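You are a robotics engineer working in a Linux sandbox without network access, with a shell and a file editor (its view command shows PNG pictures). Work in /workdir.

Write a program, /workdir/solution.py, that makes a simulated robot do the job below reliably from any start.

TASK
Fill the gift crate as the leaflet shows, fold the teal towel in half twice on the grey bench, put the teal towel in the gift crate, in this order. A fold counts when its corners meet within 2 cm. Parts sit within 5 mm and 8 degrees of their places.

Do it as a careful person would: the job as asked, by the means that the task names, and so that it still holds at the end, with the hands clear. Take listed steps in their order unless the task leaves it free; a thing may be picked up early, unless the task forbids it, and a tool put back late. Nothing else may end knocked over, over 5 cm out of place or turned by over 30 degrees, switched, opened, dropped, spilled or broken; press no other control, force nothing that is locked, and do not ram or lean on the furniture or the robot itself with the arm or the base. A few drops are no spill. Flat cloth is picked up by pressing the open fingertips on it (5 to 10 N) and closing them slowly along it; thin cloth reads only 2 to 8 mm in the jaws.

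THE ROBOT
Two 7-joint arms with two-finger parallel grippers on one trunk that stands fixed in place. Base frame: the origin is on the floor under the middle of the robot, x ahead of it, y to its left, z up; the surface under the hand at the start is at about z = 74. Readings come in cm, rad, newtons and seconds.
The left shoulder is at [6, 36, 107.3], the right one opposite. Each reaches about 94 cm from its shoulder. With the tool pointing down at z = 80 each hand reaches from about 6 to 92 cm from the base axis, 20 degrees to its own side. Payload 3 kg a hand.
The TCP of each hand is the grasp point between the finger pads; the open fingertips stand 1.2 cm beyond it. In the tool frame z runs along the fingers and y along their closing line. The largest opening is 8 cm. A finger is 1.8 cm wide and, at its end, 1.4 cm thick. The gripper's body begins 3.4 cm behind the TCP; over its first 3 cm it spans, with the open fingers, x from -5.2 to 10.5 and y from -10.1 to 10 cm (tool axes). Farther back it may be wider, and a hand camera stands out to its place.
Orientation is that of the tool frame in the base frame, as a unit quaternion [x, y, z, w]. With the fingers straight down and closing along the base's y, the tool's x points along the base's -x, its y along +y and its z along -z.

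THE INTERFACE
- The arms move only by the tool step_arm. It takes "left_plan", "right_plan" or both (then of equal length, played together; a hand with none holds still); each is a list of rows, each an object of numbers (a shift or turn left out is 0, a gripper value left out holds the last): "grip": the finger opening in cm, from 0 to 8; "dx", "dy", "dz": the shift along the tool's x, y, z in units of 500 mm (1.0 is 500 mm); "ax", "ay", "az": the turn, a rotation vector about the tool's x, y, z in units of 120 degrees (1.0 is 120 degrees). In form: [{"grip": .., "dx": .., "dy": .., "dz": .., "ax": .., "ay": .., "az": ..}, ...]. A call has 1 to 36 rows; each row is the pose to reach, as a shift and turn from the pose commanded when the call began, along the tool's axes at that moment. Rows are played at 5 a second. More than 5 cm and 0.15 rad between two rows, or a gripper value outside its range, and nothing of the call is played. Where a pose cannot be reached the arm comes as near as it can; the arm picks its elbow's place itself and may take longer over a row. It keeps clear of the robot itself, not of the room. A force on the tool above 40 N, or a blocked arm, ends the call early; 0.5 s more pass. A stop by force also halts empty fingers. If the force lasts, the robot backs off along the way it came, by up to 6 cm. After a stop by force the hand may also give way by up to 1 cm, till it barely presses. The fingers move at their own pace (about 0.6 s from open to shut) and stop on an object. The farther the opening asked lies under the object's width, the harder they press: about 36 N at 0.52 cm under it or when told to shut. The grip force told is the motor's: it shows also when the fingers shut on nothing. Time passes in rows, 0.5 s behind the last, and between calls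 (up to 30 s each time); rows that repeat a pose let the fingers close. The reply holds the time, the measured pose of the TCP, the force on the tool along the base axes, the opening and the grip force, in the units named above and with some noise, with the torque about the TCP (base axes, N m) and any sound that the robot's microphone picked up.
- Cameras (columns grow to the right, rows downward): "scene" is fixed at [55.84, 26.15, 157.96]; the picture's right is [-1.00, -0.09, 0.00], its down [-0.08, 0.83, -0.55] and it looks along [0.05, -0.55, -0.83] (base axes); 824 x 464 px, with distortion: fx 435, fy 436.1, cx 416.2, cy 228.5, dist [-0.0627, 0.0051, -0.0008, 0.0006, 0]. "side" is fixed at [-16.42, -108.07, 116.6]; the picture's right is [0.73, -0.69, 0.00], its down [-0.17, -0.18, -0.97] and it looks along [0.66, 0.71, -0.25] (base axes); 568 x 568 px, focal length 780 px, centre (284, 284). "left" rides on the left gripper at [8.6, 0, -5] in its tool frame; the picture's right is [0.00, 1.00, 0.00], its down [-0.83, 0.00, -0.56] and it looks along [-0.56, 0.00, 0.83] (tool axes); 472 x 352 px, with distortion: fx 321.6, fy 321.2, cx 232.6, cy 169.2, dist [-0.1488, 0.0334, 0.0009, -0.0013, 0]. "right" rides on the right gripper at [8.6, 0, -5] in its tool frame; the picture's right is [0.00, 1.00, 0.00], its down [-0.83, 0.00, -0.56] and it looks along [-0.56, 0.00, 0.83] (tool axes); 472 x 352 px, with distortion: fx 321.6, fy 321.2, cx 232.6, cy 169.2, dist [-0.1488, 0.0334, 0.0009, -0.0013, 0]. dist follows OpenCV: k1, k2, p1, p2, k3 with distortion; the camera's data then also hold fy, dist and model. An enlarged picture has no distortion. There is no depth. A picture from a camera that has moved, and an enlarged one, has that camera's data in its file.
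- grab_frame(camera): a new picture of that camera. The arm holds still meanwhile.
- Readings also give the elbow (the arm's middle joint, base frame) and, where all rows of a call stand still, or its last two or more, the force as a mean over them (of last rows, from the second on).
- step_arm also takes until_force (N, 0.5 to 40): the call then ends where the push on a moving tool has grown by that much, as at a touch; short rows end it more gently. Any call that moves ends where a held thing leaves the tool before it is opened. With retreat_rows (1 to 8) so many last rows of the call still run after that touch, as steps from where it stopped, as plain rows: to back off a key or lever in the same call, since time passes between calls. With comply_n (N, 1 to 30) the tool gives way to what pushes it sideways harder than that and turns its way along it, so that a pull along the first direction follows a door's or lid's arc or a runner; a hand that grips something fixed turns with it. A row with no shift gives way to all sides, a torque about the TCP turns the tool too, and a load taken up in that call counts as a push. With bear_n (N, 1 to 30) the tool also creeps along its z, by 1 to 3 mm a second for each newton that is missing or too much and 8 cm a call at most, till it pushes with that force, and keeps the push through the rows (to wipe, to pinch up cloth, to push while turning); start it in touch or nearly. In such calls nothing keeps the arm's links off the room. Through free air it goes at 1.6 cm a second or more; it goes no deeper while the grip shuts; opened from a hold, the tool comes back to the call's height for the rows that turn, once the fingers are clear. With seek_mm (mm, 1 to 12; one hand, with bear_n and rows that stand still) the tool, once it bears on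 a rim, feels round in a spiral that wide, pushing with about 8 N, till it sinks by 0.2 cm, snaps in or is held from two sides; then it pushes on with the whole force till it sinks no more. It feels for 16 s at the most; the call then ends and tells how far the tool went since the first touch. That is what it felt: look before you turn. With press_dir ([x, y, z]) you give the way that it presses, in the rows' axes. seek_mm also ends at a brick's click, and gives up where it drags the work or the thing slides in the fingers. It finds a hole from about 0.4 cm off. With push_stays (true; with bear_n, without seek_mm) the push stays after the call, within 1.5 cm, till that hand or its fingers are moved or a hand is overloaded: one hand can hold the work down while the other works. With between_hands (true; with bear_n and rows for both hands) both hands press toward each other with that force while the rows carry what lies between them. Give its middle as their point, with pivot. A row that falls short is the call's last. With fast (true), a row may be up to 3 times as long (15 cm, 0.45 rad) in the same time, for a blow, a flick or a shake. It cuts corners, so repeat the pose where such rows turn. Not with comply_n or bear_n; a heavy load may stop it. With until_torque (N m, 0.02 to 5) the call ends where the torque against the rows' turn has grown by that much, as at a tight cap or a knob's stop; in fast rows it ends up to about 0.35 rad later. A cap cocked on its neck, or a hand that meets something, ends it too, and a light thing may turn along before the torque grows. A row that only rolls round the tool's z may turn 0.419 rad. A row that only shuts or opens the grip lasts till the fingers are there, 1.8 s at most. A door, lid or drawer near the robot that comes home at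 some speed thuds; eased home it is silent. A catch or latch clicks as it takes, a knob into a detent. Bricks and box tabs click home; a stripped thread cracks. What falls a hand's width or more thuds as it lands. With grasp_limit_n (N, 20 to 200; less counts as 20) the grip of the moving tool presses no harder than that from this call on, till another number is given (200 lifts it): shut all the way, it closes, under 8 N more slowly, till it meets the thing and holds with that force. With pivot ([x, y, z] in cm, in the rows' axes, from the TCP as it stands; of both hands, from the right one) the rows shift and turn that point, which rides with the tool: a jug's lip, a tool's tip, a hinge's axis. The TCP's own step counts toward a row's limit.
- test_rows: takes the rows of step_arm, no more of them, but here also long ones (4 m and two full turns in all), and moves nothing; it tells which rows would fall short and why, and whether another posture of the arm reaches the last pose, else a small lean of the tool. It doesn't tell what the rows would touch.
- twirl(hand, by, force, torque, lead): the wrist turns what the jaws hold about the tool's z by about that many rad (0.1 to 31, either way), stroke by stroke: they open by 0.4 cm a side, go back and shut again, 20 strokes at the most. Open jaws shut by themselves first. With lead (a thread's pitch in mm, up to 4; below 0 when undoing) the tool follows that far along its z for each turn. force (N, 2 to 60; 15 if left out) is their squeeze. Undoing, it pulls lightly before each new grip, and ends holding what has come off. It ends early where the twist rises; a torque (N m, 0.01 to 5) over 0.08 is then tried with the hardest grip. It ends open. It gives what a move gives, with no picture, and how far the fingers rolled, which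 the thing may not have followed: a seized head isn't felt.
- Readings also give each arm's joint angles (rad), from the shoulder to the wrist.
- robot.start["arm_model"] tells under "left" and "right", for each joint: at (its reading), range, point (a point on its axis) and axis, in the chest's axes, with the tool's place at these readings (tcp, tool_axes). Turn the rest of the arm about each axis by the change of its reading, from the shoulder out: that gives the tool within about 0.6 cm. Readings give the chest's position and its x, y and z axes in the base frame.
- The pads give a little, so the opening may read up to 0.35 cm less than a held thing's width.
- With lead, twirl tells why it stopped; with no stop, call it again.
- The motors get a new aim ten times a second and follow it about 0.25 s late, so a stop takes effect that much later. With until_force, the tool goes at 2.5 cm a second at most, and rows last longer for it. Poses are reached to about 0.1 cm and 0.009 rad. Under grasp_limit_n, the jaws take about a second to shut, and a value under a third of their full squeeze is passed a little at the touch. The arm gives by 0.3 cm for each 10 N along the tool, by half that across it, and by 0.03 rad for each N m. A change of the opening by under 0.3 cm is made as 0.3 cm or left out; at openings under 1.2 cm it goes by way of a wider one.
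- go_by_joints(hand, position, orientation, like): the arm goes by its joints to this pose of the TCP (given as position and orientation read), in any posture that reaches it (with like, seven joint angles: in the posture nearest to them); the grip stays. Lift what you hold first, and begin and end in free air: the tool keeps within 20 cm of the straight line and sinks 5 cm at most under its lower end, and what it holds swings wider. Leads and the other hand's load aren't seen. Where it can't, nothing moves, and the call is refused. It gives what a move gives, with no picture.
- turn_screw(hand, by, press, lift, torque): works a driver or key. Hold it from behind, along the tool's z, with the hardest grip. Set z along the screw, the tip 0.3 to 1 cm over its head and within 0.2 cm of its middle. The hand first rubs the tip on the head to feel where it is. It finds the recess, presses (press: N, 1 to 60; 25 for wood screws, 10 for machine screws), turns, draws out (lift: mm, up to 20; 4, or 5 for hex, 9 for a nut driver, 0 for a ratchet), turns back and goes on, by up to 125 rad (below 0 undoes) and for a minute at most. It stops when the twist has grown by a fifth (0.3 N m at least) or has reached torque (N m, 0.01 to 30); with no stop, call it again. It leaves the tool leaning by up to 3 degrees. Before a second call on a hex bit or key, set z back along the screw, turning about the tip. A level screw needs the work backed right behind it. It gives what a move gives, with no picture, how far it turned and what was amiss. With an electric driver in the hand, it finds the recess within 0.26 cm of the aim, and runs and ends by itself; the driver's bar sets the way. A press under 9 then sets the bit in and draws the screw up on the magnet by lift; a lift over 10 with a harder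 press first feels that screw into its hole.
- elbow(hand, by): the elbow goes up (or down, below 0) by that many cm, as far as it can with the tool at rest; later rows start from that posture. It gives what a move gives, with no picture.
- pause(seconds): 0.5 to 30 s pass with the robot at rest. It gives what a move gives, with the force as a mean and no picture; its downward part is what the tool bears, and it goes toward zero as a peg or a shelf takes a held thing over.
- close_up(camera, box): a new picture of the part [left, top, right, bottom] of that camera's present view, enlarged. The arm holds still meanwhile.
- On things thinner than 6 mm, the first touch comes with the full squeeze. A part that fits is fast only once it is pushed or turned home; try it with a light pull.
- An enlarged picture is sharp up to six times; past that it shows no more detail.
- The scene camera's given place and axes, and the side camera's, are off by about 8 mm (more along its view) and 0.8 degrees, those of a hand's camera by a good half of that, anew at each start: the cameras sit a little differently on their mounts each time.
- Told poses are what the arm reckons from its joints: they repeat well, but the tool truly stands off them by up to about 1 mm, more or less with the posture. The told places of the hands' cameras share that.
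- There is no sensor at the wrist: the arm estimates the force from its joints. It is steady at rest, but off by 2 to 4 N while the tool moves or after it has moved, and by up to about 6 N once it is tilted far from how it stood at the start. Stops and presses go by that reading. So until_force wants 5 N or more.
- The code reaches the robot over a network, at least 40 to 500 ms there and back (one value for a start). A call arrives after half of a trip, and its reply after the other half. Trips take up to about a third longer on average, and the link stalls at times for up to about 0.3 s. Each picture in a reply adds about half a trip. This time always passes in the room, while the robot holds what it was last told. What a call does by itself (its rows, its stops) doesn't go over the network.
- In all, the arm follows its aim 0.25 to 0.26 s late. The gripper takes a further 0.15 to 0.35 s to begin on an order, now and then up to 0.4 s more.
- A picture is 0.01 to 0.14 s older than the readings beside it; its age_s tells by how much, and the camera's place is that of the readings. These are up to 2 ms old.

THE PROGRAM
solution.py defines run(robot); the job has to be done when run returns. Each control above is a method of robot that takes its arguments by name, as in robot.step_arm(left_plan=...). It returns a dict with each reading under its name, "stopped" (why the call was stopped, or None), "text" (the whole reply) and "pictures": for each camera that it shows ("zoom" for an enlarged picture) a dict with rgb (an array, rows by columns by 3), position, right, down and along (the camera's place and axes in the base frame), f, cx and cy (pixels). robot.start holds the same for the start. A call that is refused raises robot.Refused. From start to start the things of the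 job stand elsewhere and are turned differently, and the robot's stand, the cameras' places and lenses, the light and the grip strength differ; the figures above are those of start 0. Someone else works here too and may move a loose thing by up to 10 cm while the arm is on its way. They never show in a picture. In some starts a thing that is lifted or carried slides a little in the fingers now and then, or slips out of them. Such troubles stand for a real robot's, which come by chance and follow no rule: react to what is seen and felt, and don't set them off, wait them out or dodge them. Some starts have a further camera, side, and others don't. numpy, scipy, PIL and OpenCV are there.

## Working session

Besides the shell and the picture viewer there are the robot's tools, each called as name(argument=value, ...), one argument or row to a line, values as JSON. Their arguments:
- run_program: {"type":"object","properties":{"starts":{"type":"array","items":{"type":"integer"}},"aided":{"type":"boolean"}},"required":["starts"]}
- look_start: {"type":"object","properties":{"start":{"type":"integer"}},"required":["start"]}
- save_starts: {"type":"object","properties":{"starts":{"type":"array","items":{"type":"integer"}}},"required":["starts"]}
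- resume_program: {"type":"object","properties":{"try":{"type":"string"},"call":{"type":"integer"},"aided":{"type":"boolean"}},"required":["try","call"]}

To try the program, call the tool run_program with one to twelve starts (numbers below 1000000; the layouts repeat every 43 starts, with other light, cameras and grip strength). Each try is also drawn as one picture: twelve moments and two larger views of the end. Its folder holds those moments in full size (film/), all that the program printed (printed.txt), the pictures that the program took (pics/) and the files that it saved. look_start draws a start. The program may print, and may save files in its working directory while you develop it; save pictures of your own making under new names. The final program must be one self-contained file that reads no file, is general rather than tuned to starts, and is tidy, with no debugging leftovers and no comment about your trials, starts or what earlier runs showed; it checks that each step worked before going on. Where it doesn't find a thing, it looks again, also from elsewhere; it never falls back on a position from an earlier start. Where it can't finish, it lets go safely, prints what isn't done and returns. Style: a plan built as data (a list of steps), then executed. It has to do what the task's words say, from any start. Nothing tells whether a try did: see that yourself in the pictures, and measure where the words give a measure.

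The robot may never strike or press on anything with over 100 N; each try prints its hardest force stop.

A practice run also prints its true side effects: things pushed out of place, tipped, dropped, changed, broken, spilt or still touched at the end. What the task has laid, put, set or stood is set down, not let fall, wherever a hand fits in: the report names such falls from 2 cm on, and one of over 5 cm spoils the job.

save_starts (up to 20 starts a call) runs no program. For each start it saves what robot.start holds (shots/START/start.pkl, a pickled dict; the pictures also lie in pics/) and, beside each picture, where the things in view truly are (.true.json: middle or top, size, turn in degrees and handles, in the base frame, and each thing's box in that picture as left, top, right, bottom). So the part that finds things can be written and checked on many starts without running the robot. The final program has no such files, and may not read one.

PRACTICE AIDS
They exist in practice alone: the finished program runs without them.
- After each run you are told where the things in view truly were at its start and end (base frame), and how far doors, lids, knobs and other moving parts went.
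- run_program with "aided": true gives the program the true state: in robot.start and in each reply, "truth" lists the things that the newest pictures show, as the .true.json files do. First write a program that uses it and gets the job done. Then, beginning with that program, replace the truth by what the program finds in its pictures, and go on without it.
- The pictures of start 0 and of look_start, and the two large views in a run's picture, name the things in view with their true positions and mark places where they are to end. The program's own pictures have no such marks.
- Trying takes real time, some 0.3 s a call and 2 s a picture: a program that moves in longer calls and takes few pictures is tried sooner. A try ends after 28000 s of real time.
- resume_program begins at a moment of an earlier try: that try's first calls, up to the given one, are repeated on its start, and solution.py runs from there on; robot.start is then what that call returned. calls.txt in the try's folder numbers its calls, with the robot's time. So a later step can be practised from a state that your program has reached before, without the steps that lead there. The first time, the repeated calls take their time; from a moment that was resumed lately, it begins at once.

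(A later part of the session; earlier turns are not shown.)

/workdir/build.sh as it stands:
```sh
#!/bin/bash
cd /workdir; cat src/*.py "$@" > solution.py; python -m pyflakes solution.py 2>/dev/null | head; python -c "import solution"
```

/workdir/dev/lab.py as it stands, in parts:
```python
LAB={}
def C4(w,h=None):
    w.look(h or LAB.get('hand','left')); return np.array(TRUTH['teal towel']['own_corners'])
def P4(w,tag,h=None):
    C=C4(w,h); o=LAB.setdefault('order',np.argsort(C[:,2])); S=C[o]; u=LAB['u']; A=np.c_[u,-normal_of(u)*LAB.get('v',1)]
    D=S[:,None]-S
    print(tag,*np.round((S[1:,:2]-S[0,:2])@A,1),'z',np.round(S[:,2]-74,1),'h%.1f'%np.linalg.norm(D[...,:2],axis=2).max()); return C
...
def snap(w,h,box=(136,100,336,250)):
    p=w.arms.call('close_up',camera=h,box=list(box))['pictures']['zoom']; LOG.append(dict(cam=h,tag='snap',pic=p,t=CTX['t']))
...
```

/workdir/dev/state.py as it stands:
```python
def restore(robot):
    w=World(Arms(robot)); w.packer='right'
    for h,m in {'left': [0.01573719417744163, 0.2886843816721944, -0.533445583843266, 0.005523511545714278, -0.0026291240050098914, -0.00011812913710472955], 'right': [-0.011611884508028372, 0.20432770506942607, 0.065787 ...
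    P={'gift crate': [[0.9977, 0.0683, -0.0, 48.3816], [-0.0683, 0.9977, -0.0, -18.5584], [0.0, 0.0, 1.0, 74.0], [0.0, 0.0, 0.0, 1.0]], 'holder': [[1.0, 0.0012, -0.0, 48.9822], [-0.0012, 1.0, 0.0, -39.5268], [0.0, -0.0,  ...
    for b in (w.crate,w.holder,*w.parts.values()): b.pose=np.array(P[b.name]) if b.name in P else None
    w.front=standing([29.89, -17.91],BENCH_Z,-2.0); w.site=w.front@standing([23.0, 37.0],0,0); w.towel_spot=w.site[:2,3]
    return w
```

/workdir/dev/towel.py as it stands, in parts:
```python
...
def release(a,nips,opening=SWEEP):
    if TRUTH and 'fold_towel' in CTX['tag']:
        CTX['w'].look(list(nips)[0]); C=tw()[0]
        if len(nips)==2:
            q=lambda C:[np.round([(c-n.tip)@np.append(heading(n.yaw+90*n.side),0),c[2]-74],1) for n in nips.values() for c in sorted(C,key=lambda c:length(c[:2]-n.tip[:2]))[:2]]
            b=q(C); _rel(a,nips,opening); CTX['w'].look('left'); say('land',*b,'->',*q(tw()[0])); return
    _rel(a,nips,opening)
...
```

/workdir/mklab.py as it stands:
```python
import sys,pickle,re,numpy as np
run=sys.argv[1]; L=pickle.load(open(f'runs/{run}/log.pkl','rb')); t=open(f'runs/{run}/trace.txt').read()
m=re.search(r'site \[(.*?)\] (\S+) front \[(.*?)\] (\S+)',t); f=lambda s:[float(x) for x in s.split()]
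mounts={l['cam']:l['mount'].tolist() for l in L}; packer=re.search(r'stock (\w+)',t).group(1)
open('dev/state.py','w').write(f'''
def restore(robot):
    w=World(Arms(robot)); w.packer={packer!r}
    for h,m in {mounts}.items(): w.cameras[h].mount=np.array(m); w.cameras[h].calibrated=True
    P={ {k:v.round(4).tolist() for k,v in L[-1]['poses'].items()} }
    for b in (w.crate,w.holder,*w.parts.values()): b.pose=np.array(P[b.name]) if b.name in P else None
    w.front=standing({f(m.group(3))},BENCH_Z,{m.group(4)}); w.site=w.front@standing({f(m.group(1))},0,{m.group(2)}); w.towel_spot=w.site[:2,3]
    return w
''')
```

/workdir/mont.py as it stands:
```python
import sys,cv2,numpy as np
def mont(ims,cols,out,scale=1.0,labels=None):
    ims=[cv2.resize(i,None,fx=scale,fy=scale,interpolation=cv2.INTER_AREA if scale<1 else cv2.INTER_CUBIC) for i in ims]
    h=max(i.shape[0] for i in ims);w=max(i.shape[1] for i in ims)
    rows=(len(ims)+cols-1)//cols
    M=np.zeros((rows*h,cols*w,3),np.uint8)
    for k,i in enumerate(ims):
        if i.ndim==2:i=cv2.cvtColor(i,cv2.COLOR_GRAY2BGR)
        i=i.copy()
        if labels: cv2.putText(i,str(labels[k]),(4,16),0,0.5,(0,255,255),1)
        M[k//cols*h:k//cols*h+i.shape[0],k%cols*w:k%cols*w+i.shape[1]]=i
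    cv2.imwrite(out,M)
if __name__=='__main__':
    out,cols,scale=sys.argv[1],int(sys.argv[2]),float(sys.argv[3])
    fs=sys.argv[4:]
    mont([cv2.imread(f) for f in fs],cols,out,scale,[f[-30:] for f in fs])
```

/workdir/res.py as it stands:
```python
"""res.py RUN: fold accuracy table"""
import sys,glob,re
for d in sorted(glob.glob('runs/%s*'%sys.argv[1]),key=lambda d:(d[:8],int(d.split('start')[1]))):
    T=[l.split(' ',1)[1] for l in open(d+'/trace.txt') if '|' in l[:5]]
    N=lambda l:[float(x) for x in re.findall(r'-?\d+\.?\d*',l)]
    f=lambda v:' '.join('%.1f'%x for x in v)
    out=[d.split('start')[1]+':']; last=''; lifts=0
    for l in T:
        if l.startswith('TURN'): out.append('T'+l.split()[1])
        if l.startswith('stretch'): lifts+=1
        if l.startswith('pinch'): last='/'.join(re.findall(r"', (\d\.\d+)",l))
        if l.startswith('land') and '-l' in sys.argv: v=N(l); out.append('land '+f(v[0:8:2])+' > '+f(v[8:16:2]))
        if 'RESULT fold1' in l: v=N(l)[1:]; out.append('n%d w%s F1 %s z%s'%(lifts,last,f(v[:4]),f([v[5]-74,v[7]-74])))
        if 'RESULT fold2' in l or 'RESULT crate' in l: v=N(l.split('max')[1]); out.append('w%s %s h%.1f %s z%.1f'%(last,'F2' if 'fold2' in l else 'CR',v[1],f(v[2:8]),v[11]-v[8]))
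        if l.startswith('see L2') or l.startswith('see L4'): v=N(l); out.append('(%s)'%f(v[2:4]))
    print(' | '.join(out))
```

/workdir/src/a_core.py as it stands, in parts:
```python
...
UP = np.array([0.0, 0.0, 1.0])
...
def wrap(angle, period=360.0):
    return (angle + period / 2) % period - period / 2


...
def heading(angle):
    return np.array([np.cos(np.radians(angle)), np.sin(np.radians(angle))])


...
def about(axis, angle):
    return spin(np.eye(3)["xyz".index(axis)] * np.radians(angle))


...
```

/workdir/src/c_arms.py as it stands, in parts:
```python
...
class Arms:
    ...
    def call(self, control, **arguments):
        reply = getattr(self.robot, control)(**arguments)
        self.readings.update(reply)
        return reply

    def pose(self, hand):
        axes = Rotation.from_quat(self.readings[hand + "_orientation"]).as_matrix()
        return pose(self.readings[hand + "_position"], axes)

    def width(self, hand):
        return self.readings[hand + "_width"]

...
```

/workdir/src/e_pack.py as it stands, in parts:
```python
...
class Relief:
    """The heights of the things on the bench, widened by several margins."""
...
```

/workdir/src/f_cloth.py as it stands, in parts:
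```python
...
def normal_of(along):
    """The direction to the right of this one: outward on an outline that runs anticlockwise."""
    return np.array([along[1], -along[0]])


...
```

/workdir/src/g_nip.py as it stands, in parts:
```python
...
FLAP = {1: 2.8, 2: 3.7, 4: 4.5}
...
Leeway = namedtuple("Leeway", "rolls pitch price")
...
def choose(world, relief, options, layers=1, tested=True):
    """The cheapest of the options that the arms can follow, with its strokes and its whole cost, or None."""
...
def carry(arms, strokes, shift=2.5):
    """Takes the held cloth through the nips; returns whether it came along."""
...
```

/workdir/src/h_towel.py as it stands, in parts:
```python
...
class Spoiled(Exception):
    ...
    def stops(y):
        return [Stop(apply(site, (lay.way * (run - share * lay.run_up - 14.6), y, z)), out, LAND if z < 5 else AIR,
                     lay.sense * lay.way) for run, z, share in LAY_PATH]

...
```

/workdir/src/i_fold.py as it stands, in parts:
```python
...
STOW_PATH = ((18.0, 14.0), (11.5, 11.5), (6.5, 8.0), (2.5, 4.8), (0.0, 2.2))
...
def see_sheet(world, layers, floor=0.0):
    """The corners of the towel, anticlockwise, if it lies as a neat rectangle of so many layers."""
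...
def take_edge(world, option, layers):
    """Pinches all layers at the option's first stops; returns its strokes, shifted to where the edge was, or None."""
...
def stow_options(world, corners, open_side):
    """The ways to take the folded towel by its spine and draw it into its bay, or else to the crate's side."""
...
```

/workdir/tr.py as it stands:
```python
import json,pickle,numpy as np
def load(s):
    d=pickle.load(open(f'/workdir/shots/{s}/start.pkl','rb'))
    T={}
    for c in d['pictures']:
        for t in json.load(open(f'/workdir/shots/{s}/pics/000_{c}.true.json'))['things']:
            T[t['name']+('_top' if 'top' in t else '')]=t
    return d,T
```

```bash
cd /workdir && python res.py 047 && python res.py 046 && ls runs | tail -30 && grep -n -e RESULT -e chose -e pinch runs/047_start10/trace.txt | cut -c1-150 | tail -9
```

```text
2: | T-0.5 | (15.1 30.6) | n2 w0.46/0.77 F1 1.2 1.4 0.2 0.8 z0.7 1.9 | (15.0 15.3) | w0.84 F2 h1.2 0.8 0.6 1.1 0.4 0.6 -0.6 z2.2 | (14.8 15.4) | w0.98 CR h1.6 1.0 -0.1 1.5 -0.6 0.2 -0.6 z2.2
3: | T-0.5 | (15.2 30.2) | n2 w0.49/0.41 F1 0.4 1.1 0.2 0.4 z0.9 2.2 | (15.2 15.4) | w0.69 F2 h1.2 0.3 0.5 0.3 1.2 -0.2 0.4 z2.4 | (15.3 15.3) | w0.88 CR h1.3 1.0 -0.1 1.2 0.7 -0.0 0.8 z2.4
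5: | T0.0 | (14.8 30.4) | n6 w0.72/0.32 F1 -0.2 0.7 -1.2 0.1 z1.2 1.4 | (15.1 15.6) | w0.82 F2 h1.1 0.1 -1.1 0.8 -0.4 0.3 -0.2 z1.8 | (15.1 15.2) | w1.18 CR h1.4 0.5 -1.3 1.0 -0.7 0.3 -0.0 z1.8
7: | T0.0 | (15.0 30.5) | n2 w0.68/0.42 F1 0.1 0.4 -0.0 -0.6 z1.7 1.1 | (15.4 15.4) | w0.68 F2 h1.1 -0.3 0.6 0.3 0.7 -0.7 0.8 z2.2 | (15.1 15.3) | w1.07 CR h1.9 0.4 -0.2 0.9 -0.8 -0.7 0.3 z2.3
10: | T0.0 | (14.8 30.4) | n2 w0.42/0.51 F1 0.9 1.3 -0.3 0.6 z1.0 1.7 | (14.8 15.3) | w0.78 F2 h1.3 0.7 0.1 1.2 -0.1 0.9 -1.0 z2.1 | (15.1 15.8) | w1.05 CR h2.7 1.4 -0.7 2.2 -1.6 1.0 -1.4 z2.1
17: | T0.0 | (15.4 31.0) | n2 w0.4/0.62 F1 -0.6 -1.4 1.8 -2.0 z0.8 1.8 | (14.9 15.4) | w0.72 F2 h3.6 1.4 -0.5 1.3 -1.1 0.6 -3.5 z2.4 | (15.0 15.4) | w1.96 F2 h3.4 1.4 -0.5 1.3 -1.1 0.4 -3.4 z2.4 | (14.3 15.6) | w0.96 CR h2.2 0.0 -0.5 -0.2 -0.4 -1.2 -1.9 z2.4
21: | T0.0 | (14.8 30.4) | n2 w0.56/0.68 F1 0.5 0.8 -0.3 0.3 z1.0 0.9 | (15.2 15.4) | w0.81 F2 h1.4 0.2 -0.4 1.3 -0.5 0.5 -0.7 z2.3 | (15.0 15.2) | w1.05 CR h2.3 0.8 -0.8 1.7 -1.5 0.8 -1.7 z2.6
29: | T0.0
0: | (15.1 30.8) | n2 w0.36/0.36 F1 0.3 1.9 -1.8 1.3 z1.0 1.1 | (15.3 15.6) | w0.62 F2 h2.3 1.3 -1.8 0.7 -0.6 -0.4 -0.3 z1.7 | (15.3 15.5) | w0.86 CR h2.1 0.7 -1.4 0.8 -0.9 -0.6 0.3 z1.5
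1: | (15.3 30.5) | n2 w0.46/0.66 F1 -0.3 1.4 -1.9 0.7 z1.0 1.1 | (15.3 15.6) | w0.7 F2 h2.0 0.8 -1.9 1.4 -1.0 0.9 -0.4 z2.0 | (15.2 15.4) | w0.94 CR h2.3 0.8 -2.2 1.4 -1.7 0.5 -0.0 z1.7
4: | (15.2 30.5) | n2 w0.43/0.35 F1 -0.6 -0.5 0.7 -1.2 z1.0 1.8 | (15.0 15.4) | w0.7 F2 h1.6 0.5 -0.6 0.5 -0.8 -1.0 -1.0 z1.8 | (14.6 15.6) | w1.38 CR h2.5 -0.1 0.0 -0.4 0.4 -2.3 1.1 z1.7
5:
10:
17: | (14.7 31.3) | n6 w0.42/0.36 F1 -1.9 -1.5 -0.0 -2.0 z1.1 1.4 | (15.2 15.9) | w0.8 F2 h2.2 1.5 -1.7 0.8 -0.9 1.0 -1.1 z2.0 | (15.1 15.6) | w3.56 F2 h2.4 1.5 -1.9 0.9 -1.1 1.0 -1.3 z2.0 | (14.8 15.6) | w3.48 F2 h2.3 1.4 -1.8 0.9 -1.0 0.8 -1.1 z2.0 | (15.1 16.2) | w0.9 CR h2.7 0.9 -2.6 0.4 -1.7 -0.0 -1.6 z2.0
29:
42: | (15.7 30.6) | n3 w0.51/0.51 F1 -0.9 1.7 -2.2 0.8 z1.0 1.1 | (15.2 15.9) | w0.83 F2 h2.4 0.8 -2.2 0.9 -1.4 1.0 -0.6 z1.8 | (14.9 16.2) | w1.45 CR h2.8 1.1 -2.6 1.0 -1.7 0.7 -0.2 z1.1
039_start42
040_start0
040_start1
040_start10
040_start17
040_start29
040_start4
040_start42
040_start5
041_start1
042_start1
043_start1
044_start42
045_start42
046_start0
046_start1
046_start10
046_start17
046_start29
046_start4
046_start42
046_start5
047_start10
047_start17
047_start2
047_start21
047_start29
047_start3
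047_start5
047_start7
34:113|188 chose 1.4 far -1 [('l', -1, 24, 0, 0), ('r', 1, 24, 6, 0)] drag 4
36:120|206 pinch [('left', 0.42, 75.5, 0, 0, -88), ('right', 0.51, 75.49, 0, 0, 35)]
42:142|235 RESULT fold1 [0.88 1.31] [-0.31  0.6 ] z [74.3 75. ] [74.3 75.7]
43:142|235 chose 0.2 far 87 [('l', -1, 24, 0, 86)] drag 0
45:148|248 pinch [('left', 0.78, 75.66, 0, 0, 22)]
50:172|280 RESULT fold2 max 2.5 h1.3 [0.7  0.06] [ 1.2  -0.07] [ 0.95 -0.96] z [74.3 75.1 75.7 76.4] 
51:172|280 chose 0.2 floor 0.6 [('l', -1, 0, 0, -98)] 
53:178|294 pinch [('left', 1.05, 76.27, 0, 0, 2)]
55:193|324 RESULT crate max 3.0 h2.7 [ 1.41 -0.72] [ 2.17 -1.65] [ 1.   -1.37] z [74.9 75.4 76.2 77. ] [-6.93  0.78]
```

```bash
cd /workdir && for s in 10 7 21; do grep -n 'RESULT fold2' runs/047_start$s/trace.txt | cut -c1-40; done; tail -n 34 runs/047_start10/calls.txt | cut -c1-70 | head -16; for s in 7 21; do grep -n grab runs/047_start$s/calls.txt | tail -6 | cut -c1-60; done; grep -h 'chose' runs/047_start{7,21}/trace.txt | grep -e far -e floor | cut -c1-100
```

```text
50:172|280 RESULT fold2 max 2.5 h1.3 [0.
33:152|313 RESULT fold2 max 2.4 h1.1 [-0
49:169|361 RESULT fold2 max 2.5 h1.4 [ 0
168 269.3 s step_arm
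169 269.4 s grab_frame
170 271.9 s go_by_joints
171 274.3 s step_arm
172 274.4 s grab_frame
173 277.3 s step_arm
174 278.9 s go_by_joints
175 280.4 s step_arm
176 280.5 s grab_frame
177 281.6 s test_rows
178 283.8 s step_arm
179 283.9 s grab_frame
180 287.0 s step_arm
181 288.4 s step_arm
182 290.0 s step_arm
183 294.5 s step_arm
145:145 290.4 s grab_frame
151:151 303.3 s grab_frame
153:153 306.6 s grab_frame
156:156 312.9 s grab_frame
161:161 326.0 s grab_frame
180:180 368.1 s grab_frame
160:160 334.5 s grab_frame
166:166 347.1 s grab_frame
169:169 352.5 s grab_frame
173:173 361.9 s grab_frame
176:176 367.2 s grab_frame
193:193 403.9 s grab_frame
101|211 chose 3.8 far 4 [('l', -1, 24, 0, 3), ('r', 1, 12, 18, 3)] drag 8
126|263 chose 2.1 far -82 [('l', 1, 24, 0, -82)] drag 0
152|313 chose 2.0 floor 0.6 [('r', -1, -6, 0, -92)] 
111|241 chose 2.7 far -2 [('l', -1, 24, 0, -2), ('r', 1, 12, 24, -2)] drag 4
141|302 chose 0.3 far 87 [('l', -1, 24, 0, 86)] drag 0
169|361 chose 0.3 floor 0.6 [('l', -1, -6, 0, -87)] 
```

```bash
cd /workdir && cat > dev/l1.py <<'EOF'
ALONG,FAR,ROLL=3.0,87,0
def run(robot):
    w=restore(robot); a=w.arms; w.open_side=LAB['u']=heading(FAR)
    corners=see_sheet(w,4); C=np.array(TRUTH['teal towel']['own_corners'])
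    v=-normal_of(LAB['u']); LAB['v']=sg=np.sign((C[:,:2].mean(0)-corners.mean(0))@v); v=v*sg
    ops=[]
    for o in stow_options(w,corners,w.open_side):
        (h,st),=o.stops.items(); turn=wrap(st[-1].out-st[0].out); v2=about('z',turn)[:2,:2]@v
        st=[s._replace(tip=s.tip+np.append(ALONG*(v if k<4 else v2),0)) for k,s in enumerate(st)]
        st[-1]=st[-1]._replace(leeway=Leeway((ROLL,ROLL,ROLL),30,.6)) if ROLL else st[-1]
        ops.append(o._replace(stops={h:st}))
    o=choose(w,Relief(w,None,12),ops,4); (h,low),=o.strokes.items(); LAB['hand']=h
    P4(w,'start')
    up=take_edge(w,o,4)[h]; P4(w,'pinched %.2f'%a.width(h))
    carry(a,{h:up[1:4]+low[4:5]},2.0); carry(a,{h:low[5:]},1.3)
    LAB['u']=-heading(o.stops[h][-1].out); P4(w,'landed')
    release(a,{h:low[-1]},FLAP[4]); P4(w,'free')
EOF
python mklab.py 047_start10; ./build.sh dev/state.py dev/lab.py dev/l1.py dev/hook.py dev/towel.py
```

```text
(no output)
```

resume_program(
  try="047_start10",
  call=175,
  aided=true,
)

```text
start 10: the program ran to its end; ended at 318 s after 26 calls; force stops 0; side effects: none; picture: runs/048_start10/film.png
truly, at the start (base frame, cm): gift crate middle [49.7, -18.5, 76.5], turned -99.0 degrees; small shampoo bottle middle [52.9, -42.7, 78.8], turned -90.0 degrees; small body wash bottle middle [58.6, -39.5, 78.8], turned -90.0 degrees; small lotion bottle middle [52.9, -36.3, 78.8], turned -90.0 degrees; hand cream jar middle [36.2, -36.8, 76.6], turned -90.0 degrees; guest soap carton middle [47.2, -39.5, 77.5], turned -90.0 degrees; lip balm middle [31.6, -48.4, 77.3], turned -62.0 degrees; scent roller middle [42.0, -35.3, 78.4], turned -90.0 degrees; nail brush carton middle [40.3, -48.2, 76.6], turned -8.0 degrees; gift card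 middle [63.9, -39.5, 78.9], turned -90.0 degrees; teal towel middle [49.9, 8.8, 76.1], its own corners [[44.7, 3.6, 75.8], [47.1, 11.7, 74.2], [42.4, 9.8, 74.3], [62.4, 1.9, 74.4]], 24% lying open; grey bench top [68.5, -33.5, 74.0], turned -90.0 degrees; gift crate top [43.2, -17.5, 74.6], turned -99.0 degrees; toiletries holder middle [49.1, -39.5, 75.7], turned -90.0 degrees
truly, at the end (base frame, cm): gift crate middle [49.7, -18.5, 76.5], turned -99.0 degrees; small shampoo bottle middle [52.9, -42.7, 78.8], turned -90.0 degrees; small body wash bottle middle [58.6, -39.5, 78.8], turned -90.0 degrees; small lotion bottle middle [52.9, -36.3, 78.8], turned -90.0 degrees; hand cream jar middle [36.2, -36.8, 76.6], turned -90.0 degrees; guest soap carton middle [47.2, -39.5, 77.5], turned -90.0 degrees; lip balm middle [31.6, -48.4, 77.3], turned -62.0 degrees; scent roller middle [42.0, -35.3, 78.4], turned -90.0 degrees; nail brush carton middle [40.3, -48.2, 76.6], turned -8.0 degrees; gift card middle [63.9, -39.5, 78.9], turned -90.0 degrees; teal towel middle [44.5, -16.7, 76.0], its own corners [[53.2, -11.7, 75.6], [53.5, -12.6, 74.9], [52.0, -11.4, 76.9], [52.7, -11.2, 76.2]], 26% lying open; gift crate top [43.2, -17.5, 74.6], turned -99.0 degrees; toiletries holder middle [49.1, -39.5, 75.7], turned -90.0 degrees; gift set leaflet middle [84.9, -22.5, 87.3], turned -75.0 degrees
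start [0.7 0.1] [ 1.2 -0.1] [ 1. -1.] z [0.3 1.1 1.7 2.4] h1.3
pinched 1.17 [0.7 0.1] [ 1.1 -0.1] [ 0.8 -0.8] z [0.3 1.1 1.7 2.4] h1.1
landed [ 0.7 -0.4] [ 1.1 -1.1] [ 0.9 -1.6] z [0.9 1.6 2.2 3. ] h1.9
free [ 0.8 -0.4] [ 1.3 -1. ] [ 1.  -1.7] z [0.9 1.6 2.2 2.9] h1.9
```

```bash
cd /workdir && ls runs/048_start10/film; grep -o "'gift crate': [^']*" dev/state.py | cut -c1-120; python - <<'EOF'
import glob,cv2,numpy as np
fs=sorted(glob.glob('/workdir/runs/048_start10/film/*'))
ims=[cv2.imread(f) for f in fs if f.endswith(('png','jpg'))]
print([i.shape for i in ims][:3],len(ims))
EOF
```

```text
00_0s.png
01_20s.png
02_47s.png
03_64s.png
04_82s.png
05_99s.png
06_128s.png
07_155s.png
08_183s.png
09_219s.png
10_274s.png
11_318s.png
'gift crate': [[0.9884, 0.1518, -0.0, 49.7527], [-0.1518, 0.9884, 0.0, -18.43], [0.0, 0.0, 1.0, 74.0], [0.0, 0.0, 0.0, 1
[(400, 640, 3), (400, 640, 3), (400, 640, 3)] 12
```

```bash
cd /workdir && cat > dev/l1.py <<'EOF'
ALONG,FAR,ROLL=1.5,87,0
def shot(w,p):
    for cam in ('scene','side'):
        c=w.arms.robot.start['pictures'].get(cam) or CAMS.get(cam)
        if c is None:
            try: c=CAMS[cam]=w.arms.call('grab_frame',camera=cam)['pictures'][cam]
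            except Exception: continue
        d=p-np.array(c['position']); z=d@c['along']; x=c['cx']+c['f']*(d@c['right'])/z; y=c['cy']+c['f']*(d@c['down'])/z; r=c['f']*15/z
        try: snap(w,cam,[int(v) for v in (max(x-r,0),max(y-r,0),x+r,y+r)])
        except Exception as e: pass
CAMS={}
def H4(w,tag,h,v):
    T=w.arms.pose(h); shot(w,T[:3,3]-UP*4); C=C4(w,h)[LAB['order']]; u=-heading(v[0]); A=np.array([[*u,0],[*(-normal_of(u)*LAB['v']),0],[0,0,1]]).T
    print(tag,'A1',np.round((C[0]-T[:3,3])@A,1),*np.round((C[1:]-C[0])@A,1))
def run(robot):
    w=restore(robot); a=w.arms; w.open_side=LAB['u']=heading(FAR)
    corners=see_sheet(w,4); C=np.array(TRUTH['teal towel']['own_corners'])
    v=-normal_of(LAB['u']); LAB['v']=sg=np.sign((C[:,:2].mean(0)-corners.mean(0))@v); v=v*sg
    ops=[]
    for o in stow_options(w,corners,w.open_side):
        (h,st),=o.stops.items(); turn=wrap(st[-1].out-st[0].out); v2=about('z',turn)[:2,:2]@v
        st=[s._replace(tip=s.tip+np.append(ALONG*(v if k<4 else v2),0)) for k,s in enumerate(st)]
        st[-1]=st[-1]._replace(leeway=Leeway((ROLL,ROLL,ROLL),30,.6)) if ROLL else st[-1]
        ops.append(o._replace(stops={h:st}))
    o=choose(w,Relief(w,None,12),ops,4); (h,low),=o.strokes.items(); LAB['hand']=h
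    P4(w,'start')
    up=take_edge(w,o,4)[h]; P4(w,'pinched %.2f'%a.width(h))
    for k,n in list(enumerate(up[:4]+low[4:]))[1:]:
        carry(a,{h:[n]},2.0 if k<5 else 1.3)
        if k!=3: H4(w,'k%d'%k,h,[o.stops[h][k].out])
    LAB['u']=-heading(o.stops[h][-1].out)
    release(a,{h:low[-1]},FLAP[4]); P4(w,'free')
EOF
./build.sh dev/state.py dev/lab.py dev/l1.py dev/hook.py dev/towel.py
```

```text
(no output)
```

resume_program(
  try="047_start10",
  call=175,
  aided=true,
)

```text
start 10: the program ran to its end; ended at 321 s after 48 calls; force stops 0; side effects: none; picture: runs/049_start10/film.png
truly, at the start (base frame, cm): gift crate middle [49.7, -18.5, 76.5], turned -99.0 degrees; small shampoo bottle middle [52.9, -42.7, 78.8], turned -90.0 degrees; small body wash bottle middle [58.6, -39.5, 78.8], turned -90.0 degrees; small lotion bottle middle [52.9, -36.3, 78.8], turned -90.0 degrees; hand cream jar middle [36.2, -36.8, 76.6], turned -90.0 degrees; guest soap carton middle [47.2, -39.5, 77.5], turned -90.0 degrees; lip balm middle [31.6, -48.4, 77.3], turned -62.0 degrees; scent roller middle [42.0, -35.3, 78.4], turned -90.0 degrees; nail brush carton middle [40.3, -48.2, 76.6], turned -8.0 degrees; gift card middle [63.9, -39.5, 78.9], turned -90.0 degrees; teal towel middle [49.9, 8.8, 76.1], its own corners [[44.7, 3.6, 75.8], [47.1, 11.7, 74.2], [42.4, 9.8, 74.3], [62.4, 1.9, 74.4]], 24% lying open; grey bench top [68.5, -33.5, 74.0], turned -90.0 degrees; gift crate top [43.2, -17.5, 74.6], turned -99.0 degrees; toiletries holder middle [49.1, -39.5, 75.7], turned -90.0 degrees
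truly, at the end (base frame, cm): gift crate middle [49.7, -18.5, 76.5], turned -99.0 degrees; small shampoo bottle middle [52.9, -42.7, 78.8], turned -90.0 degrees; small body wash bottle middle [58.6, -39.5, 78.8], turned -90.0 degrees; small lotion bottle middle [52.9, -36.3, 78.8], turned -90.0 degrees; hand cream jar middle [36.2, -36.8, 76.6], turned -90.0 degrees; guest soap carton middle [47.2, -39.5, 77.5], turned -90.0 degrees; lip balm middle [31.6, -48.4, 77.3], turned -62.0 degrees; scent roller middle [42.0, -35.3, 78.4], turned -90.0 degrees; nail brush carton middle [40.3, -48.2, 76.6], turned -8.0 degrees; gift card middle [63.9, -39.5, 78.9], turned -90.0 degrees; teal towel middle [43.8, -16.8, 75.9], its own corners [[52.0, -10.8, 75.5], [52.4, -12.3, 74.9], [51.1, -11.0, 76.9], [51.3, -9.9, 76.2]], 27% lying open; gift crate top [43.2, -17.5, 74.6], turned -99.0 degrees; toiletries holder middle [49.1, -39.5, 75.7], turned -90.0 degrees; gift set leaflet middle [84.9, -22.5, 87.3], turned -75.0 degrees
start [0.7 0.1] [ 1.2 -0.1] [ 1. -1.] z [0.3 1.1 1.7 2.4] h1.3
pinched 1.05 [0.7 0.1] [ 1.1 -0.1] [ 0.8 -0.9] z [0.3 1.1 1.7 2.5] h1.2
k1 A1 [ 9.4  5.6 -5.1] [ 0.8 -0.1  0.7] [ 1.2 -0.2  1.4] [ 0.8 -1.1  2.1]
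k2 A1 [ -1.1   6.2 -13.2] [ 1.1 -0.6 -0.4] [ 2.1 -1.  -0.2] [ 3.2 -1.   1.7]
k4 A1 [ -1.5   6.1 -13.2] [ 1.2 -0.5 -0.4] [ 2.3 -1.  -0.2] [ 3.5 -0.9  1.7]
k5 A1 [  2.9   6.2 -12.5] [ 1.1 -0.7 -0.4] [ 1.7 -1.2 -0.1] [ 2.3 -1.2  1.7]
k6 A1 [ 9.4  6.2 -5.9] [ 0.9 -0.4  0.6] [ 1.4 -1.   1.1] [ 0.7 -0.9  2.7]
k7 A1 [ 8.7  6.4 -5.7] [ 1.4 -0.7  1. ] [ 1.6 -1.6  2.9] [ 1.2 -1.5  3.2]
k8 A1 [ 9.8  6.5 -3.1] [ 1.4 -0.6  0.6] [ 2.3 -1.6  1.3] [ 1.2 -1.5  2.1]
free [ 1.4 -0.6] [ 2.2 -1.5] [ 1.1 -1.5] z [0.9 1.5 2.2 2.9] h2.6
```

```bash
cd /workdir && cat lv.py; python - <<'EOF'
import pickle
L=pickle.load(open('/workdir/runs/049_start10/log.pkl','rb'))
print([(i,l['cam']) for i,l in enumerate(L) if l['tag']=='snap'])
EOF
```

```text
import pickle,cv2,sys,glob
from mont import mont
# lv.py RUN cols scale idx...
L=pickle.load(open(glob.glob('/workdir/runs/'+sys.argv[1]+'*')[0]+'/log.pkl','rb'))
idx=[i for a in sys.argv[4:] for i in (eval('list(range(len(L)))[%s]'%a) if ':' in a else [int(a)])]
mont([L[i]['pic']['rgb'][...,::-1].copy() for i in idx],int(sys.argv[2]),'/workdir/v/a.png',float(sys.argv[3]),idx)
[(5, 'side'), (7, 'scene'), (8, 'side'), (10, 'scene'), (11, 'side'), (13, 'scene'), (14, 'side'), (16, 'scene'), (17, 'side'), (19, 'scene'), (20, 'side'), (22, 'scene'), (23, 'side')]
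```

```bash
cd /workdir && python - <<'EOF'
import pickle,cv2
from mont import mont
L=pickle.load(open('/workdir/runs/049_start10/log.pkl','rb'))
idx=[7,10,13,16,19,22,8,11,14,17,20,23]
mont([cv2.resize(L[i]['pic']['rgb'][...,::-1].copy(),(270,270),interpolation=cv2.INTER_AREA) for i in idx],6,'/workdir/v/a.png',1.0,idx)
EOF
```

```text
(no output)
```

View /workdir/v/a.png

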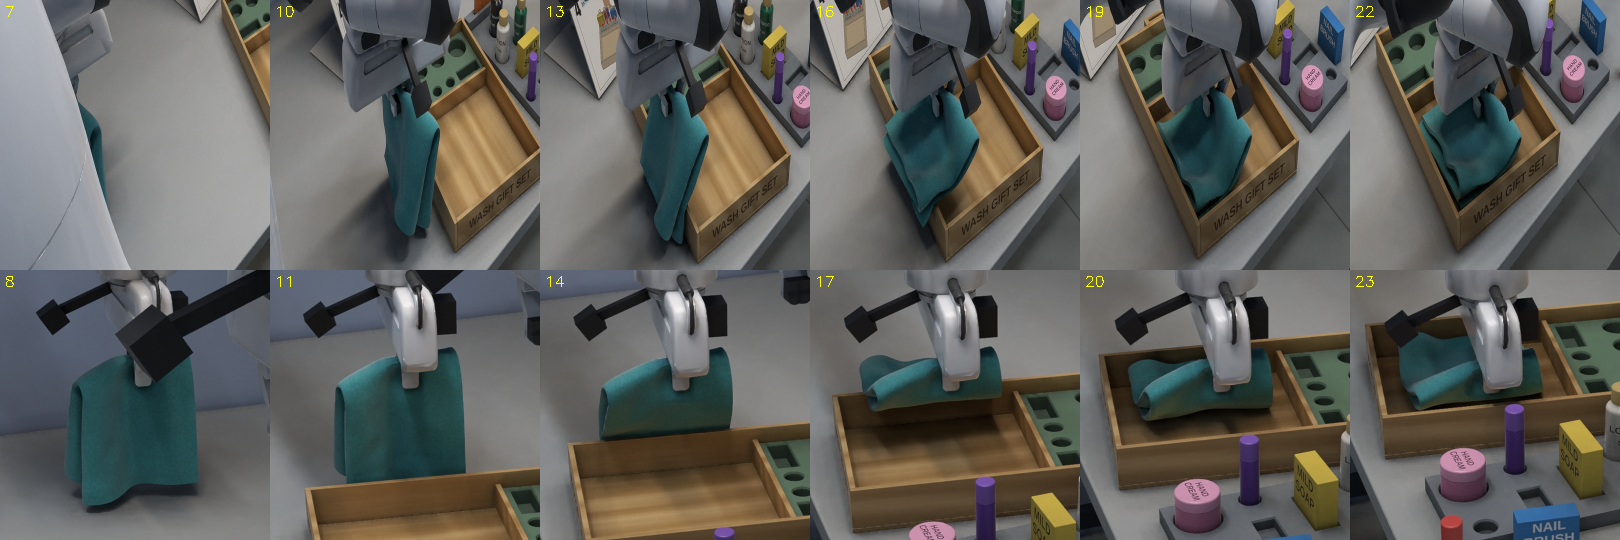

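```bash
cd /workdir && cat > dev/l1.py <<'EOF'
ALONG,FAR,ROLL,PATH=3.0,87,0,'in'
PATHS={'rim':STOW_PATH,'in':((18,20),(12.5,19),(12.0,13.3),(9.0,11.0),(5.0,7.5),(2.0,4.5),(0,2.2)),
 'high':((18,16),(12,14.5),(7,11),(3.5,7.5),(1.2,4.5),(0,2.2))}
def run(robot):
    global STOW_PATH; STOW_PATH=PATHS[PATH]
    w=restore(robot); a=w.arms; w.open_side=LAB['u']=heading(FAR)
    corners=see_sheet(w,4); C=np.array(TRUTH['teal towel']['own_corners'])
    v=-normal_of(LAB['u']); LAB['v']=sg=np.sign((C[:,:2].mean(0)-corners.mean(0))@v); v=v*sg
    ops=[]
    for o in stow_options(w,corners,w.open_side):
        (h,st),=o.stops.items(); turn=wrap(st[-1].out-st[0].out); v2=about('z',turn)[:2,:2]@v
        st=[s._replace(tip=s.tip+np.append(ALONG*(v if k<4 else v2),0)) for k,s in enumerate(st)]
        st[-1]=st[-1]._replace(leeway=Leeway((ROLL,ROLL,ROLL),30,.6)) if ROLL else st[-1]
        ops.append(o._replace(stops={h:st}))
    o=choose(w,Relief(w,None,12),ops,4); (h,low),=o.strokes.items(); LAB['hand']=h
    P4(w,'start')
    up=take_edge(w,o,4)[h]
    carry(a,{h:up[1:4]+low[4:5]},2.0); carry(a,{h:low[5:]},1.3)
    LAB['u']=-heading(o.stops[h][-1].out)
    release(a,{h:low[-1]},FLAP[4]); P4(w,'free %s %s %s'%(ALONG,ROLL,PATH))
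EOF
cat > var.sh <<'EOF'
#!/bin/bash
cd /workdir; sed -i "1s/=.*/=$1/" dev/l1.py; ./build.sh dev/state.py dev/lab.py dev/l1.py dev/hook.py dev/towel.py
EOF
chmod +x var.sh; ./var.sh "3.0,87,0,'in'"
```

```text
(no output)
```

resume_program(
  try="047_start10",
  call=175,
  aided=true,
)

```text
start 10: the program ran to its end; ended at 320 s after 26 calls; force stops 0; side effects: none; picture: runs/050_start10/film.png
truly, at the start (base frame, cm): gift crate middle [49.7, -18.5, 76.5], turned -99.0 degrees; small shampoo bottle middle [52.9, -42.7, 78.8], turned -90.0 degrees; small body wash bottle middle [58.6, -39.5, 78.8], turned -90.0 degrees; small lotion bottle middle [52.9, -36.3, 78.8], turned -90.0 degrees; hand cream jar middle [36.2, -36.8, 76.6], turned -90.0 degrees; guest soap carton middle [47.2, -39.5, 77.5], turned -90.0 degrees; lip balm middle [31.6, -48.4, 77.3], turned -62.0 degrees; scent roller middle [42.0, -35.3, 78.4], turned -90.0 degrees; nail brush carton middle [40.3, -48.2, 76.6], turned -8.0 degrees; gift card middle [63.9, -39.5, 78.9], turned -90.0 degrees; teal towel middle [49.9, 8.8, 76.1], its own corners [[44.7, 3.6, 75.8], [47.1, 11.7, 74.2], [42.4, 9.8, 74.3], [62.4, 1.9, 74.4]], 24% lying open; grey bench top [68.5, -33.5, 74.0], turned -90.0 degrees; gift crate top [43.2, -17.5, 74.6], turned -99.0 degrees; toiletries holder middle [49.1, -39.5, 75.7], turned -90.0 degrees
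truly, at the end (base frame, cm): gift crate middle [49.7, -18.5, 76.5], turned -99.0 degrees; small shampoo bottle middle [52.9, -42.7, 78.8], turned -90.0 degrees; small body wash bottle middle [58.6, -39.5, 78.8], turned -90.0 degrees; small lotion bottle middle [52.9, -36.3, 78.8], turned -90.0 degrees; hand cream jar middle [36.2, -36.8, 76.6], turned -90.0 degrees; guest soap carton middle [47.2, -39.5, 77.5], turned -90.0 degrees; lip balm middle [31.6, -48.4, 77.3], turned -62.0 degrees; scent roller middle [42.0, -35.3, 78.4], turned -90.0 degrees; nail brush carton middle [40.3, -48.2, 76.6], turned -8.0 degrees; gift card middle [63.9, -39.5, 78.9], turned -90.0 degrees; teal towel middle [44.2, -16.9, 75.9], its own corners [[52.7, -12.4, 76.1], [53.2, -14.4, 74.9], [51.8, -11.4, 76.9], [52.3, -10.3, 75.9]], 27% lying open; gift crate top [43.2, -17.5, 74.6], turned -99.0 degrees; toiletries holder middle [49.1, -39.5, 75.7], turned -90.0 degrees; gift set leaflet middle [84.9, -22.5, 87.3], turned -75.0 degrees
start [0.7 0.1] [ 1.2 -0.1] [ 1. -1.] z [0.3 1.1 1.7 2.4] h1.3
free 3.0 0 in [ 1.9 -0.8] [ 3.9 -1.5] [ 2.8 -1.8] z [0.9 2.1 1.9 2.9] h4.2
```

```bash
cd /workdir && ./var.sh "4.5,87,0,'rim'"
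```

```text
(no output)
```

resume_program(
  try="047_start10",
  call=175,
  aided=true,
)

```text
start 10: the program ran to its end; ended at 317 s after 24 calls; force stops 0; side effects: none; picture: runs/051_start10/film.png
truly, at the start (base frame, cm): gift crate middle [49.7, -18.5, 76.5], turned -99.0 degrees; small shampoo bottle middle [52.9, -42.7, 78.8], turned -90.0 degrees; small body wash bottle middle [58.6, -39.5, 78.8], turned -90.0 degrees; small lotion bottle middle [52.9, -36.3, 78.8], turned -90.0 degrees; hand cream jar middle [36.2, -36.8, 76.6], turned -90.0 degrees; guest soap carton middle [47.2, -39.5, 77.5], turned -90.0 degrees; lip balm middle [31.6, -48.4, 77.3], turned -62.0 degrees; scent roller middle [42.0, -35.3, 78.4], turned -90.0 degrees; nail brush carton middle [40.3, -48.2, 76.6], turned -8.0 degrees; gift card middle [63.9, -39.5, 78.9], turned -90.0 degrees; teal towel middle [49.9, 8.8, 76.1], its own corners [[44.7, 3.6, 75.8], [47.1, 11.7, 74.2], [42.4, 9.8, 74.3], [62.4, 1.9, 74.4]], 24% lying open; grey bench top [68.5, -33.5, 74.0], turned -90.0 degrees; gift crate top [43.2, -17.5, 74.6], turned -99.0 degrees; toiletries holder middle [49.1, -39.5, 75.7], turned -90.0 degrees
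truly, at the end (base frame, cm): gift crate middle [49.7, -18.5, 76.5], turned -99.0 degrees; small shampoo bottle middle [52.9, -42.7, 78.8], turned -90.0 degrees; small body wash bottle middle [58.6, -39.5, 78.8], turned -90.0 degrees; small lotion bottle middle [52.9, -36.3, 78.8], turned -90.0 degrees; hand cream jar middle [36.2, -36.8, 76.6], turned -90.0 degrees; guest soap carton middle [47.2, -39.5, 77.5], turned -90.0 degrees; lip balm middle [31.6, -48.4, 77.3], turned -62.0 degrees; scent roller middle [42.0, -35.3, 78.4], turned -90.0 degrees; nail brush carton middle [40.3, -48.2, 76.6], turned -8.0 degrees; gift card middle [63.9, -39.5, 78.9], turned -90.0 degrees; teal towel middle [44.9, -16.1, 75.9], its own corners [[53.8, -11.6, 75.5], [53.9, -13.2, 74.9], [53.0, -11.7, 76.7], [53.6, -11.3, 76.1]], 26% lying open; gift crate top [43.2, -17.5, 74.6], turned -99.0 degrees; toiletries holder middle [49.1, -39.5, 75.7], turned -90.0 degrees; gift set leaflet middle [84.9, -22.5, 87.3], turned -75.0 degrees
start [0.7 0.1] [ 1.2 -0.1] [ 1. -1.] z [0.3 1.1 1.7 2.4] h1.3
free 4.5 0 rim [ 1.6 -0.3] [ 1.8 -0.6] [ 1.3 -1.1] z [0.9 1.5 2.1 2.7] h1.9
```

```bash
cd /workdir && cut -c1-135 runs/047_start29/trace.txt | head -60
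```

```text
12|17   still wound right
20|26 stock right worst (0.29253334048597185, 'scent roller')
20|26 TURN 0.0
34|52 see L1 area 197 [14.23 21.68] gap 5.6 open 0.23 top 80.1 LOG 14
38|58 site [23. 37.] 0 front [23.06  5.6 ] -1.0 [True, True]
40|69 see L1 area 192 [14.29 21.6 ] gap 6.0 open 0.23 top 80.1 LOG 17
40|69 chose -6.9 (-1, -1, 1.0) [('l', -1, 18, 12, 178), ('r', 1, 24, 12, 178)] 
42|82   SHORT ['pinch']
44|88 pinch [('left', 0.59, 76.71, 0, 0, -122), ('right', 0.0, 78.9, 0, 18, 12)]
46|91   SHORT ['put_down']
47|93   SHORT ['put_down']
48|93   SHORT ['put_down']
49|94   SHORT ['put_down']
53|100   PUT DOWN
54|101   SHORT ['see_towel']
55|102   SHORT ['see_towel']
56|102   SHORT ['see_towel']
60|109 see L1 area 197 [15.4  21.24] gap 5.9 open 0.24 top 79.7 LOG 18
60|109 chose -6.7 (-1, -1, 1.0) [('l', -1, 24, 18, 178), ('r', 1, 18, 6, 178)] 
65|127 pinch [('left', 0.81, 76.19, 0, 0, -119), ('right', 0.88, 75.73, 0, 18, 16)]
75|141 stretch 14.8 21.1
80|152   q3 left 0.9 ['carry'] st ey62 tw-116
81|154   elbow left
81|154   q3 left 0.7 ['carry'] el ey58 tw-117
81|154   SHORT ['carry']
82|155   elbow left
82|155   SHORT ['carry']
84|158   q3 left -0.1 [] st ey51 tw-124
89|170   SHORT ['see_towel']
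90|171   SHORT ['see_towel']
91|172   SHORT ['see_towel']
93|173   SHORT ['see_towel']
94|174   SHORT ['see_towel']
96|175   SHORT ['see_towel']
97|175   SHORT ['see_towel']
98|175 see L1 area 427 [27.06 28.62] gap 13.0 open 0.48 top 77.9 LOG 21
98|175   cannot left hand would fall short: row 1, 2, 3, 6, 7, 8, 9, 10, 11, 12 (row 1: joint 5, 6 at its end (1 is at the shoulder); s
98|175   cannot left hand would fall short: row 1, 2, 3, 4, 8, 9, 10, 11, 12, 13 (row 1: joint 5, 6 at its end (1 is at the shoulder); 
98|175   cannot left hand would fall short: row 1, 2, 3, 4, 6, 7, 8, 9, 10, 11 (row 1: joint 5, 6 at its end (1 is at the shoulder); sh
98|175   cannot left hand would fall short: row 1, 2, 3, 7, 8, 9, 10, 11, 12 (row 1: joint 5, 6 at its end (1 is at the shoulder); shor
98|175   cannot left hand would fall short: row 1, 2, 3, 4, 6, 7, 8, 9, 10, 11 (row 1: joint 5, 6 at its end (1 is at the shoulder); sh
98|175   cannot left hand would fall short: row 1, 2, 3, 6, 7, 8, 9, 10, 11, 12 (row 1: joint 5, 6 at its end (1 is at the shoulder); s
98|175 no option
98|175   cannot left hand would fall short: row 1, 2, 3, 5, 6, 7, 8, 9, 10, 11, 12 (row 1: joint 5, 6 at its end (1 is at the shoulder)
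98|175   cannot left hand would fall short: row 1, 2, 3, 4, 5, 6, 7, 8, 9, 10, 11, 12 (row 1: joint 5, 6 at its end (1 is at the should
98|175   cannot left hand would fall short: row 1, 2, 3, 4, 5, 6, 7, 8, 9, 10, 11, 12 (row 1: joint 5, 6 at its end (1 is at the should
98|175   cannot left hand would fall short: row 1, 2, 3, 5, 6, 7, 8, 9, 10, 11, 12 (row 1: joint 5, 6 at its end (1 is at the shoulder)
98|175   cannot left hand would fall short: row 1, 2, 3, 4, 5, 6, 7, 8, 9, 10, 11, 12 (row 1: joint 5, 6 at its end (1 is at the should
98|175   cannot left hand would fall short: row 1, 2, 3, 5, 6, 7, 8, 9, 10, 11, 12 (row 1: joint 5, 6 at its end (1 is at the shoulder)
98|175 no option
98|175   cannot left hand would fall short: row 1, 2, 5, 6, 7, 8, 9, 10, 11, 12 (row 1: joint 5, 6 at its end (1 is at the shoulder); s
98|175   cannot left hand would fall short: row 1, 2, 5, 6, 7, 8, 9, 10, 11, 12 (row 1: joint 5, 6 at its end (1 is at the shoulder); s
98|175   cannot left hand would fall short: row 1, 2, 5, 6, 7, 8, 9, 10, 11, 12 (row 1: joint 5, 6 at its end (1 is at the shoulder); s
98|175   cannot left hand would fall short: row 1, 2, 5, 6, 7, 8, 9, 10, 11, 12 (row 1: joint 5, 6 at its end (1 is at the shoulder); s
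98|175   cannot left hand would fall short: row 1, 2, 5, 6, 7, 8, 9, 10, 11, 12 (row 1: joint 5, 6 at its end (1 is at the shoulder); s
98|175   cannot left hand would fall short: row 1, 2, 5, 6, 7, 8, 9, 10, 11, 12 (row 1: joint 5, 6 at its end (1 is at the shoulder); s
98|175 no option
98|175   cannot left hand would fall short: row 1, 2, 5, 6, 7, 8, 9, 10, 11, 12 (row 1: joint 5, 6 at its end (1 is at the shoulder); s
98|175   cannot left hand would fall short: row 1, 2, 5, 6, 7, 8, 9, 10, 11, 12 (row 1: joint 5, 6 at its end (1 is at the shoulder); s
98|175   cannot left hand would fall short: row 1, 2, 5, 6, 7, 8, 9, 10, 11, 12 (row 1: joint 5, 6 at its end (1 is at the shoulder); s
```

```bash
cd /workdir && python - <<'EOF'
import pickle,numpy as np
from tr import load
s,t=load(29)
m=s['arm_model']['left']
print(m.keys() if isinstance(m,dict) else type(m))
print(m)
EOF
```

```text
dict_keys(['at', 'range', 'point', 'axis', 'slides', 'tcp', 'tool_axes'])
{'at': [-0.24906, -0.22113, 0.0185, 2.52636, 0.00489, 0.83758, -0.23492], 'range': [[-2.86234, 2.86234], [-1.72788, 1.72788], [-2.86234, 2.86234], [0.10472, 3.03687], [-2.86234, 2.86234], [-0.57596, 3.12414], [-3.64774, 2.07694]], 'point': [[6.0, 36.0, 0.0], [6.0, 36.0, 0.0], [-0.72, 34.29, 30.83], [7.12, 36.13, 32.64], [40.23, 44.0, 13.03], [40.23, 44.0, 13.03], [48.77, 46.04, 2.32]], 'axis': [[0.0, 0.0, -1.0], [-0.2465, 0.9691, 0.0], [0.2126, 0.0541, -0.9756], [-0.229, 0.9734, 0.0041], [-0.7219, -0.1726, 0.6701], [-0.2322, 0.9727, 0.0004], [0.0012, -0.0002, 1.0]], 'slides': [False, False, False, False, False, False, False], 'tcp': [48.76, 46.05, -7.68], 'tool_axes': [[-1.0, 0.0005, 0.0012], [0.0005, 1.0, 0.0002], [-0.0012, 0.0002, -1.0]]}
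```

```bash
cd /workdir && grep -v -e sight -e 'sheet err' runs/047_start17/trace.txt | cut -c1-175 | head -50; python - <<'EOF'
from tr import load
s,t=load(17)
print(s['arm_model']['right']['range'][6],s['arm_model']['left']['range'][6])
EOF
```

```text
20|26 stock right worst (0.27392302297252835, 'scent roller')
20|26 TURN 0.0
23|38   SHORT []
24|39   SHORT []
37|55 see L1 area 220 [14.57 24.37] gap 7.4 open 0.24 top 79.6 LOG 14
41|61 site [18. 34.] 0 front [ 53.61 -19.54] -0.2 [True, True]
43|80 see L1 area 218 [14.64 24.19] gap 7.8 open 0.24 top 79.6 LOG 17
43|80 chose -7.0 [-15.12   0.58] [('l', 1, 24, 0, 179), ('r', -1, 24, 0, 179)] 
43|80 chose 0.0 None [('l', -1, 0, 0, 177)] 
48|98 pinch [('left', 0.8, 77.0, 0, 0, -68)]
52|106   slid [-15.12   0.58]
55|110 see L1 area 216 [16.62 23.2 ] gap 8.7 open 0.25 top 79.4 LOG 18
55|110 chose -8.4 (-1, 1, 1.0) [('l', 1, 24, 0, 179), ('r', -1, 24, 0, 179)] 
60|129 pinch [('left', 0.76, 76.22, 0, 0, -38), ('right', 1.2, 75.48, 0, 0, 90)]
67|140 stretch 17.6 20.5
80|164 see L1 area 574 [26.68 28.64] gap 9.9 open 0.66 top 78.0 LOG 19
80|164 chose -12.5 (-1, 1, 1.0) [('l', 1, 24, 0, 179), ('r', -1, 24, 0, 179)] 
85|187 pinch [('left', 0.64, 75.49, 0, -6, -138), ('right', 0.0, 76.74, 0, 12, -14)]
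87|190   SHORT ['put_down']
88|191   SHORT ['put_down']
89|192   SHORT ['put_down']
90|193   SHORT ['put_down']
94|199   PUT DOWN
96|201   SHORT ['see_towel']
96|201   still wound right
99|210 see L1 area 588 [26.72 29.45] gap 10.3 open 0.69 top 77.9 LOG 20
99|210 chose -17.3 (-1, 1, 1.0) [('l', 1, 24, 0, 179), ('r', -1, 24, 0, 179)] 
104|228 pinch [('left', 1.18, 75.49, 0, -6, -138), ('right', 0.84, 76.66, 0, 6, -12)]
111|240 stretch 23.9 23.7
127|267 see L1 area 864 [29.92 30.09] gap 0.9 open 1.0 top 75.1 LOG 21
129|269 see L1 area 866 [29.86 30.09] gap 0.8 open 1.0 top 75.1 LOG 22
129|269 chose 4.6 far 1 [('l', -1, 24, 0, 0), ('r', 1, 12, 6, 0)] drag 12
136|286 pinch [('left', 0.4, 75.45, 0, 0, -78), ('right', 0.62, 75.49, 0, 0, 54)]
149|303 land [-0.1  1.5] [1.6 0.4] [0.3 2.8] [2.4 0.4] -> [3.6 1.8] [1.8 0.4] [2.5 0.3] [1.9 0.8]
157|317 see L2 area 441 [15.45 31.02] gap 1.7 open 0.53 top 76.0 LOG 29
157|317 RESULT fold1 [-0.62 -1.39] [ 1.77 -2.03] z [74.3 74.8] [74.4 75.8]
157|317 chose 2.5 far -91 [('l', 1, 6, 0, -90)] drag 0
163|336 pinch [('left', 0.72, 75.65, 0, 0, 10)]
182|366   RELOCATED crate
185|372 see L4 area 216 [14.94 15.39] gap 1.0 open 0.27 top 79.0 LOG 35
185|372 RESULT fold2 max 4.3 h3.6 [ 1.4  -0.49] [ 1.31 -1.09] [ 0.63 -3.49] z [74.3 74.8 75.5 76.7] 
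185|372 chose 1.7 floor 0.6 [('r', -1, 0, 0, -90)] 
192|391   SHORT ['pinch']
196|398   SHORT ['pinch']
196|398 pinch [('right', 1.96, 75.98, 0, 0, 143)]
202|413 see L4 area 214 [15.04 15.45] gap 1.4 open 0.27 top 78.5 LOG 37
202|413 RESULT fold2 max 4.2 h3.4 [ 1.4  -0.49] [ 1.31 -1.09] [ 0.43 -3.4 ] z [74.3 74.8 75.5 76.7] 
202|413 chose 1.7 floor 0.6 [('r', -1, 0, 0, -90)] 
209|434 pinch [('right', 0.96, 76.34, 0, 0, 142)]
224|460 see L4 area 204 [14.32 15.6 ] gap 1.9 open 0.26 top 79.0 LOG 39
[-3.64774, 2.07694] [-3.64774, 2.07694]
```

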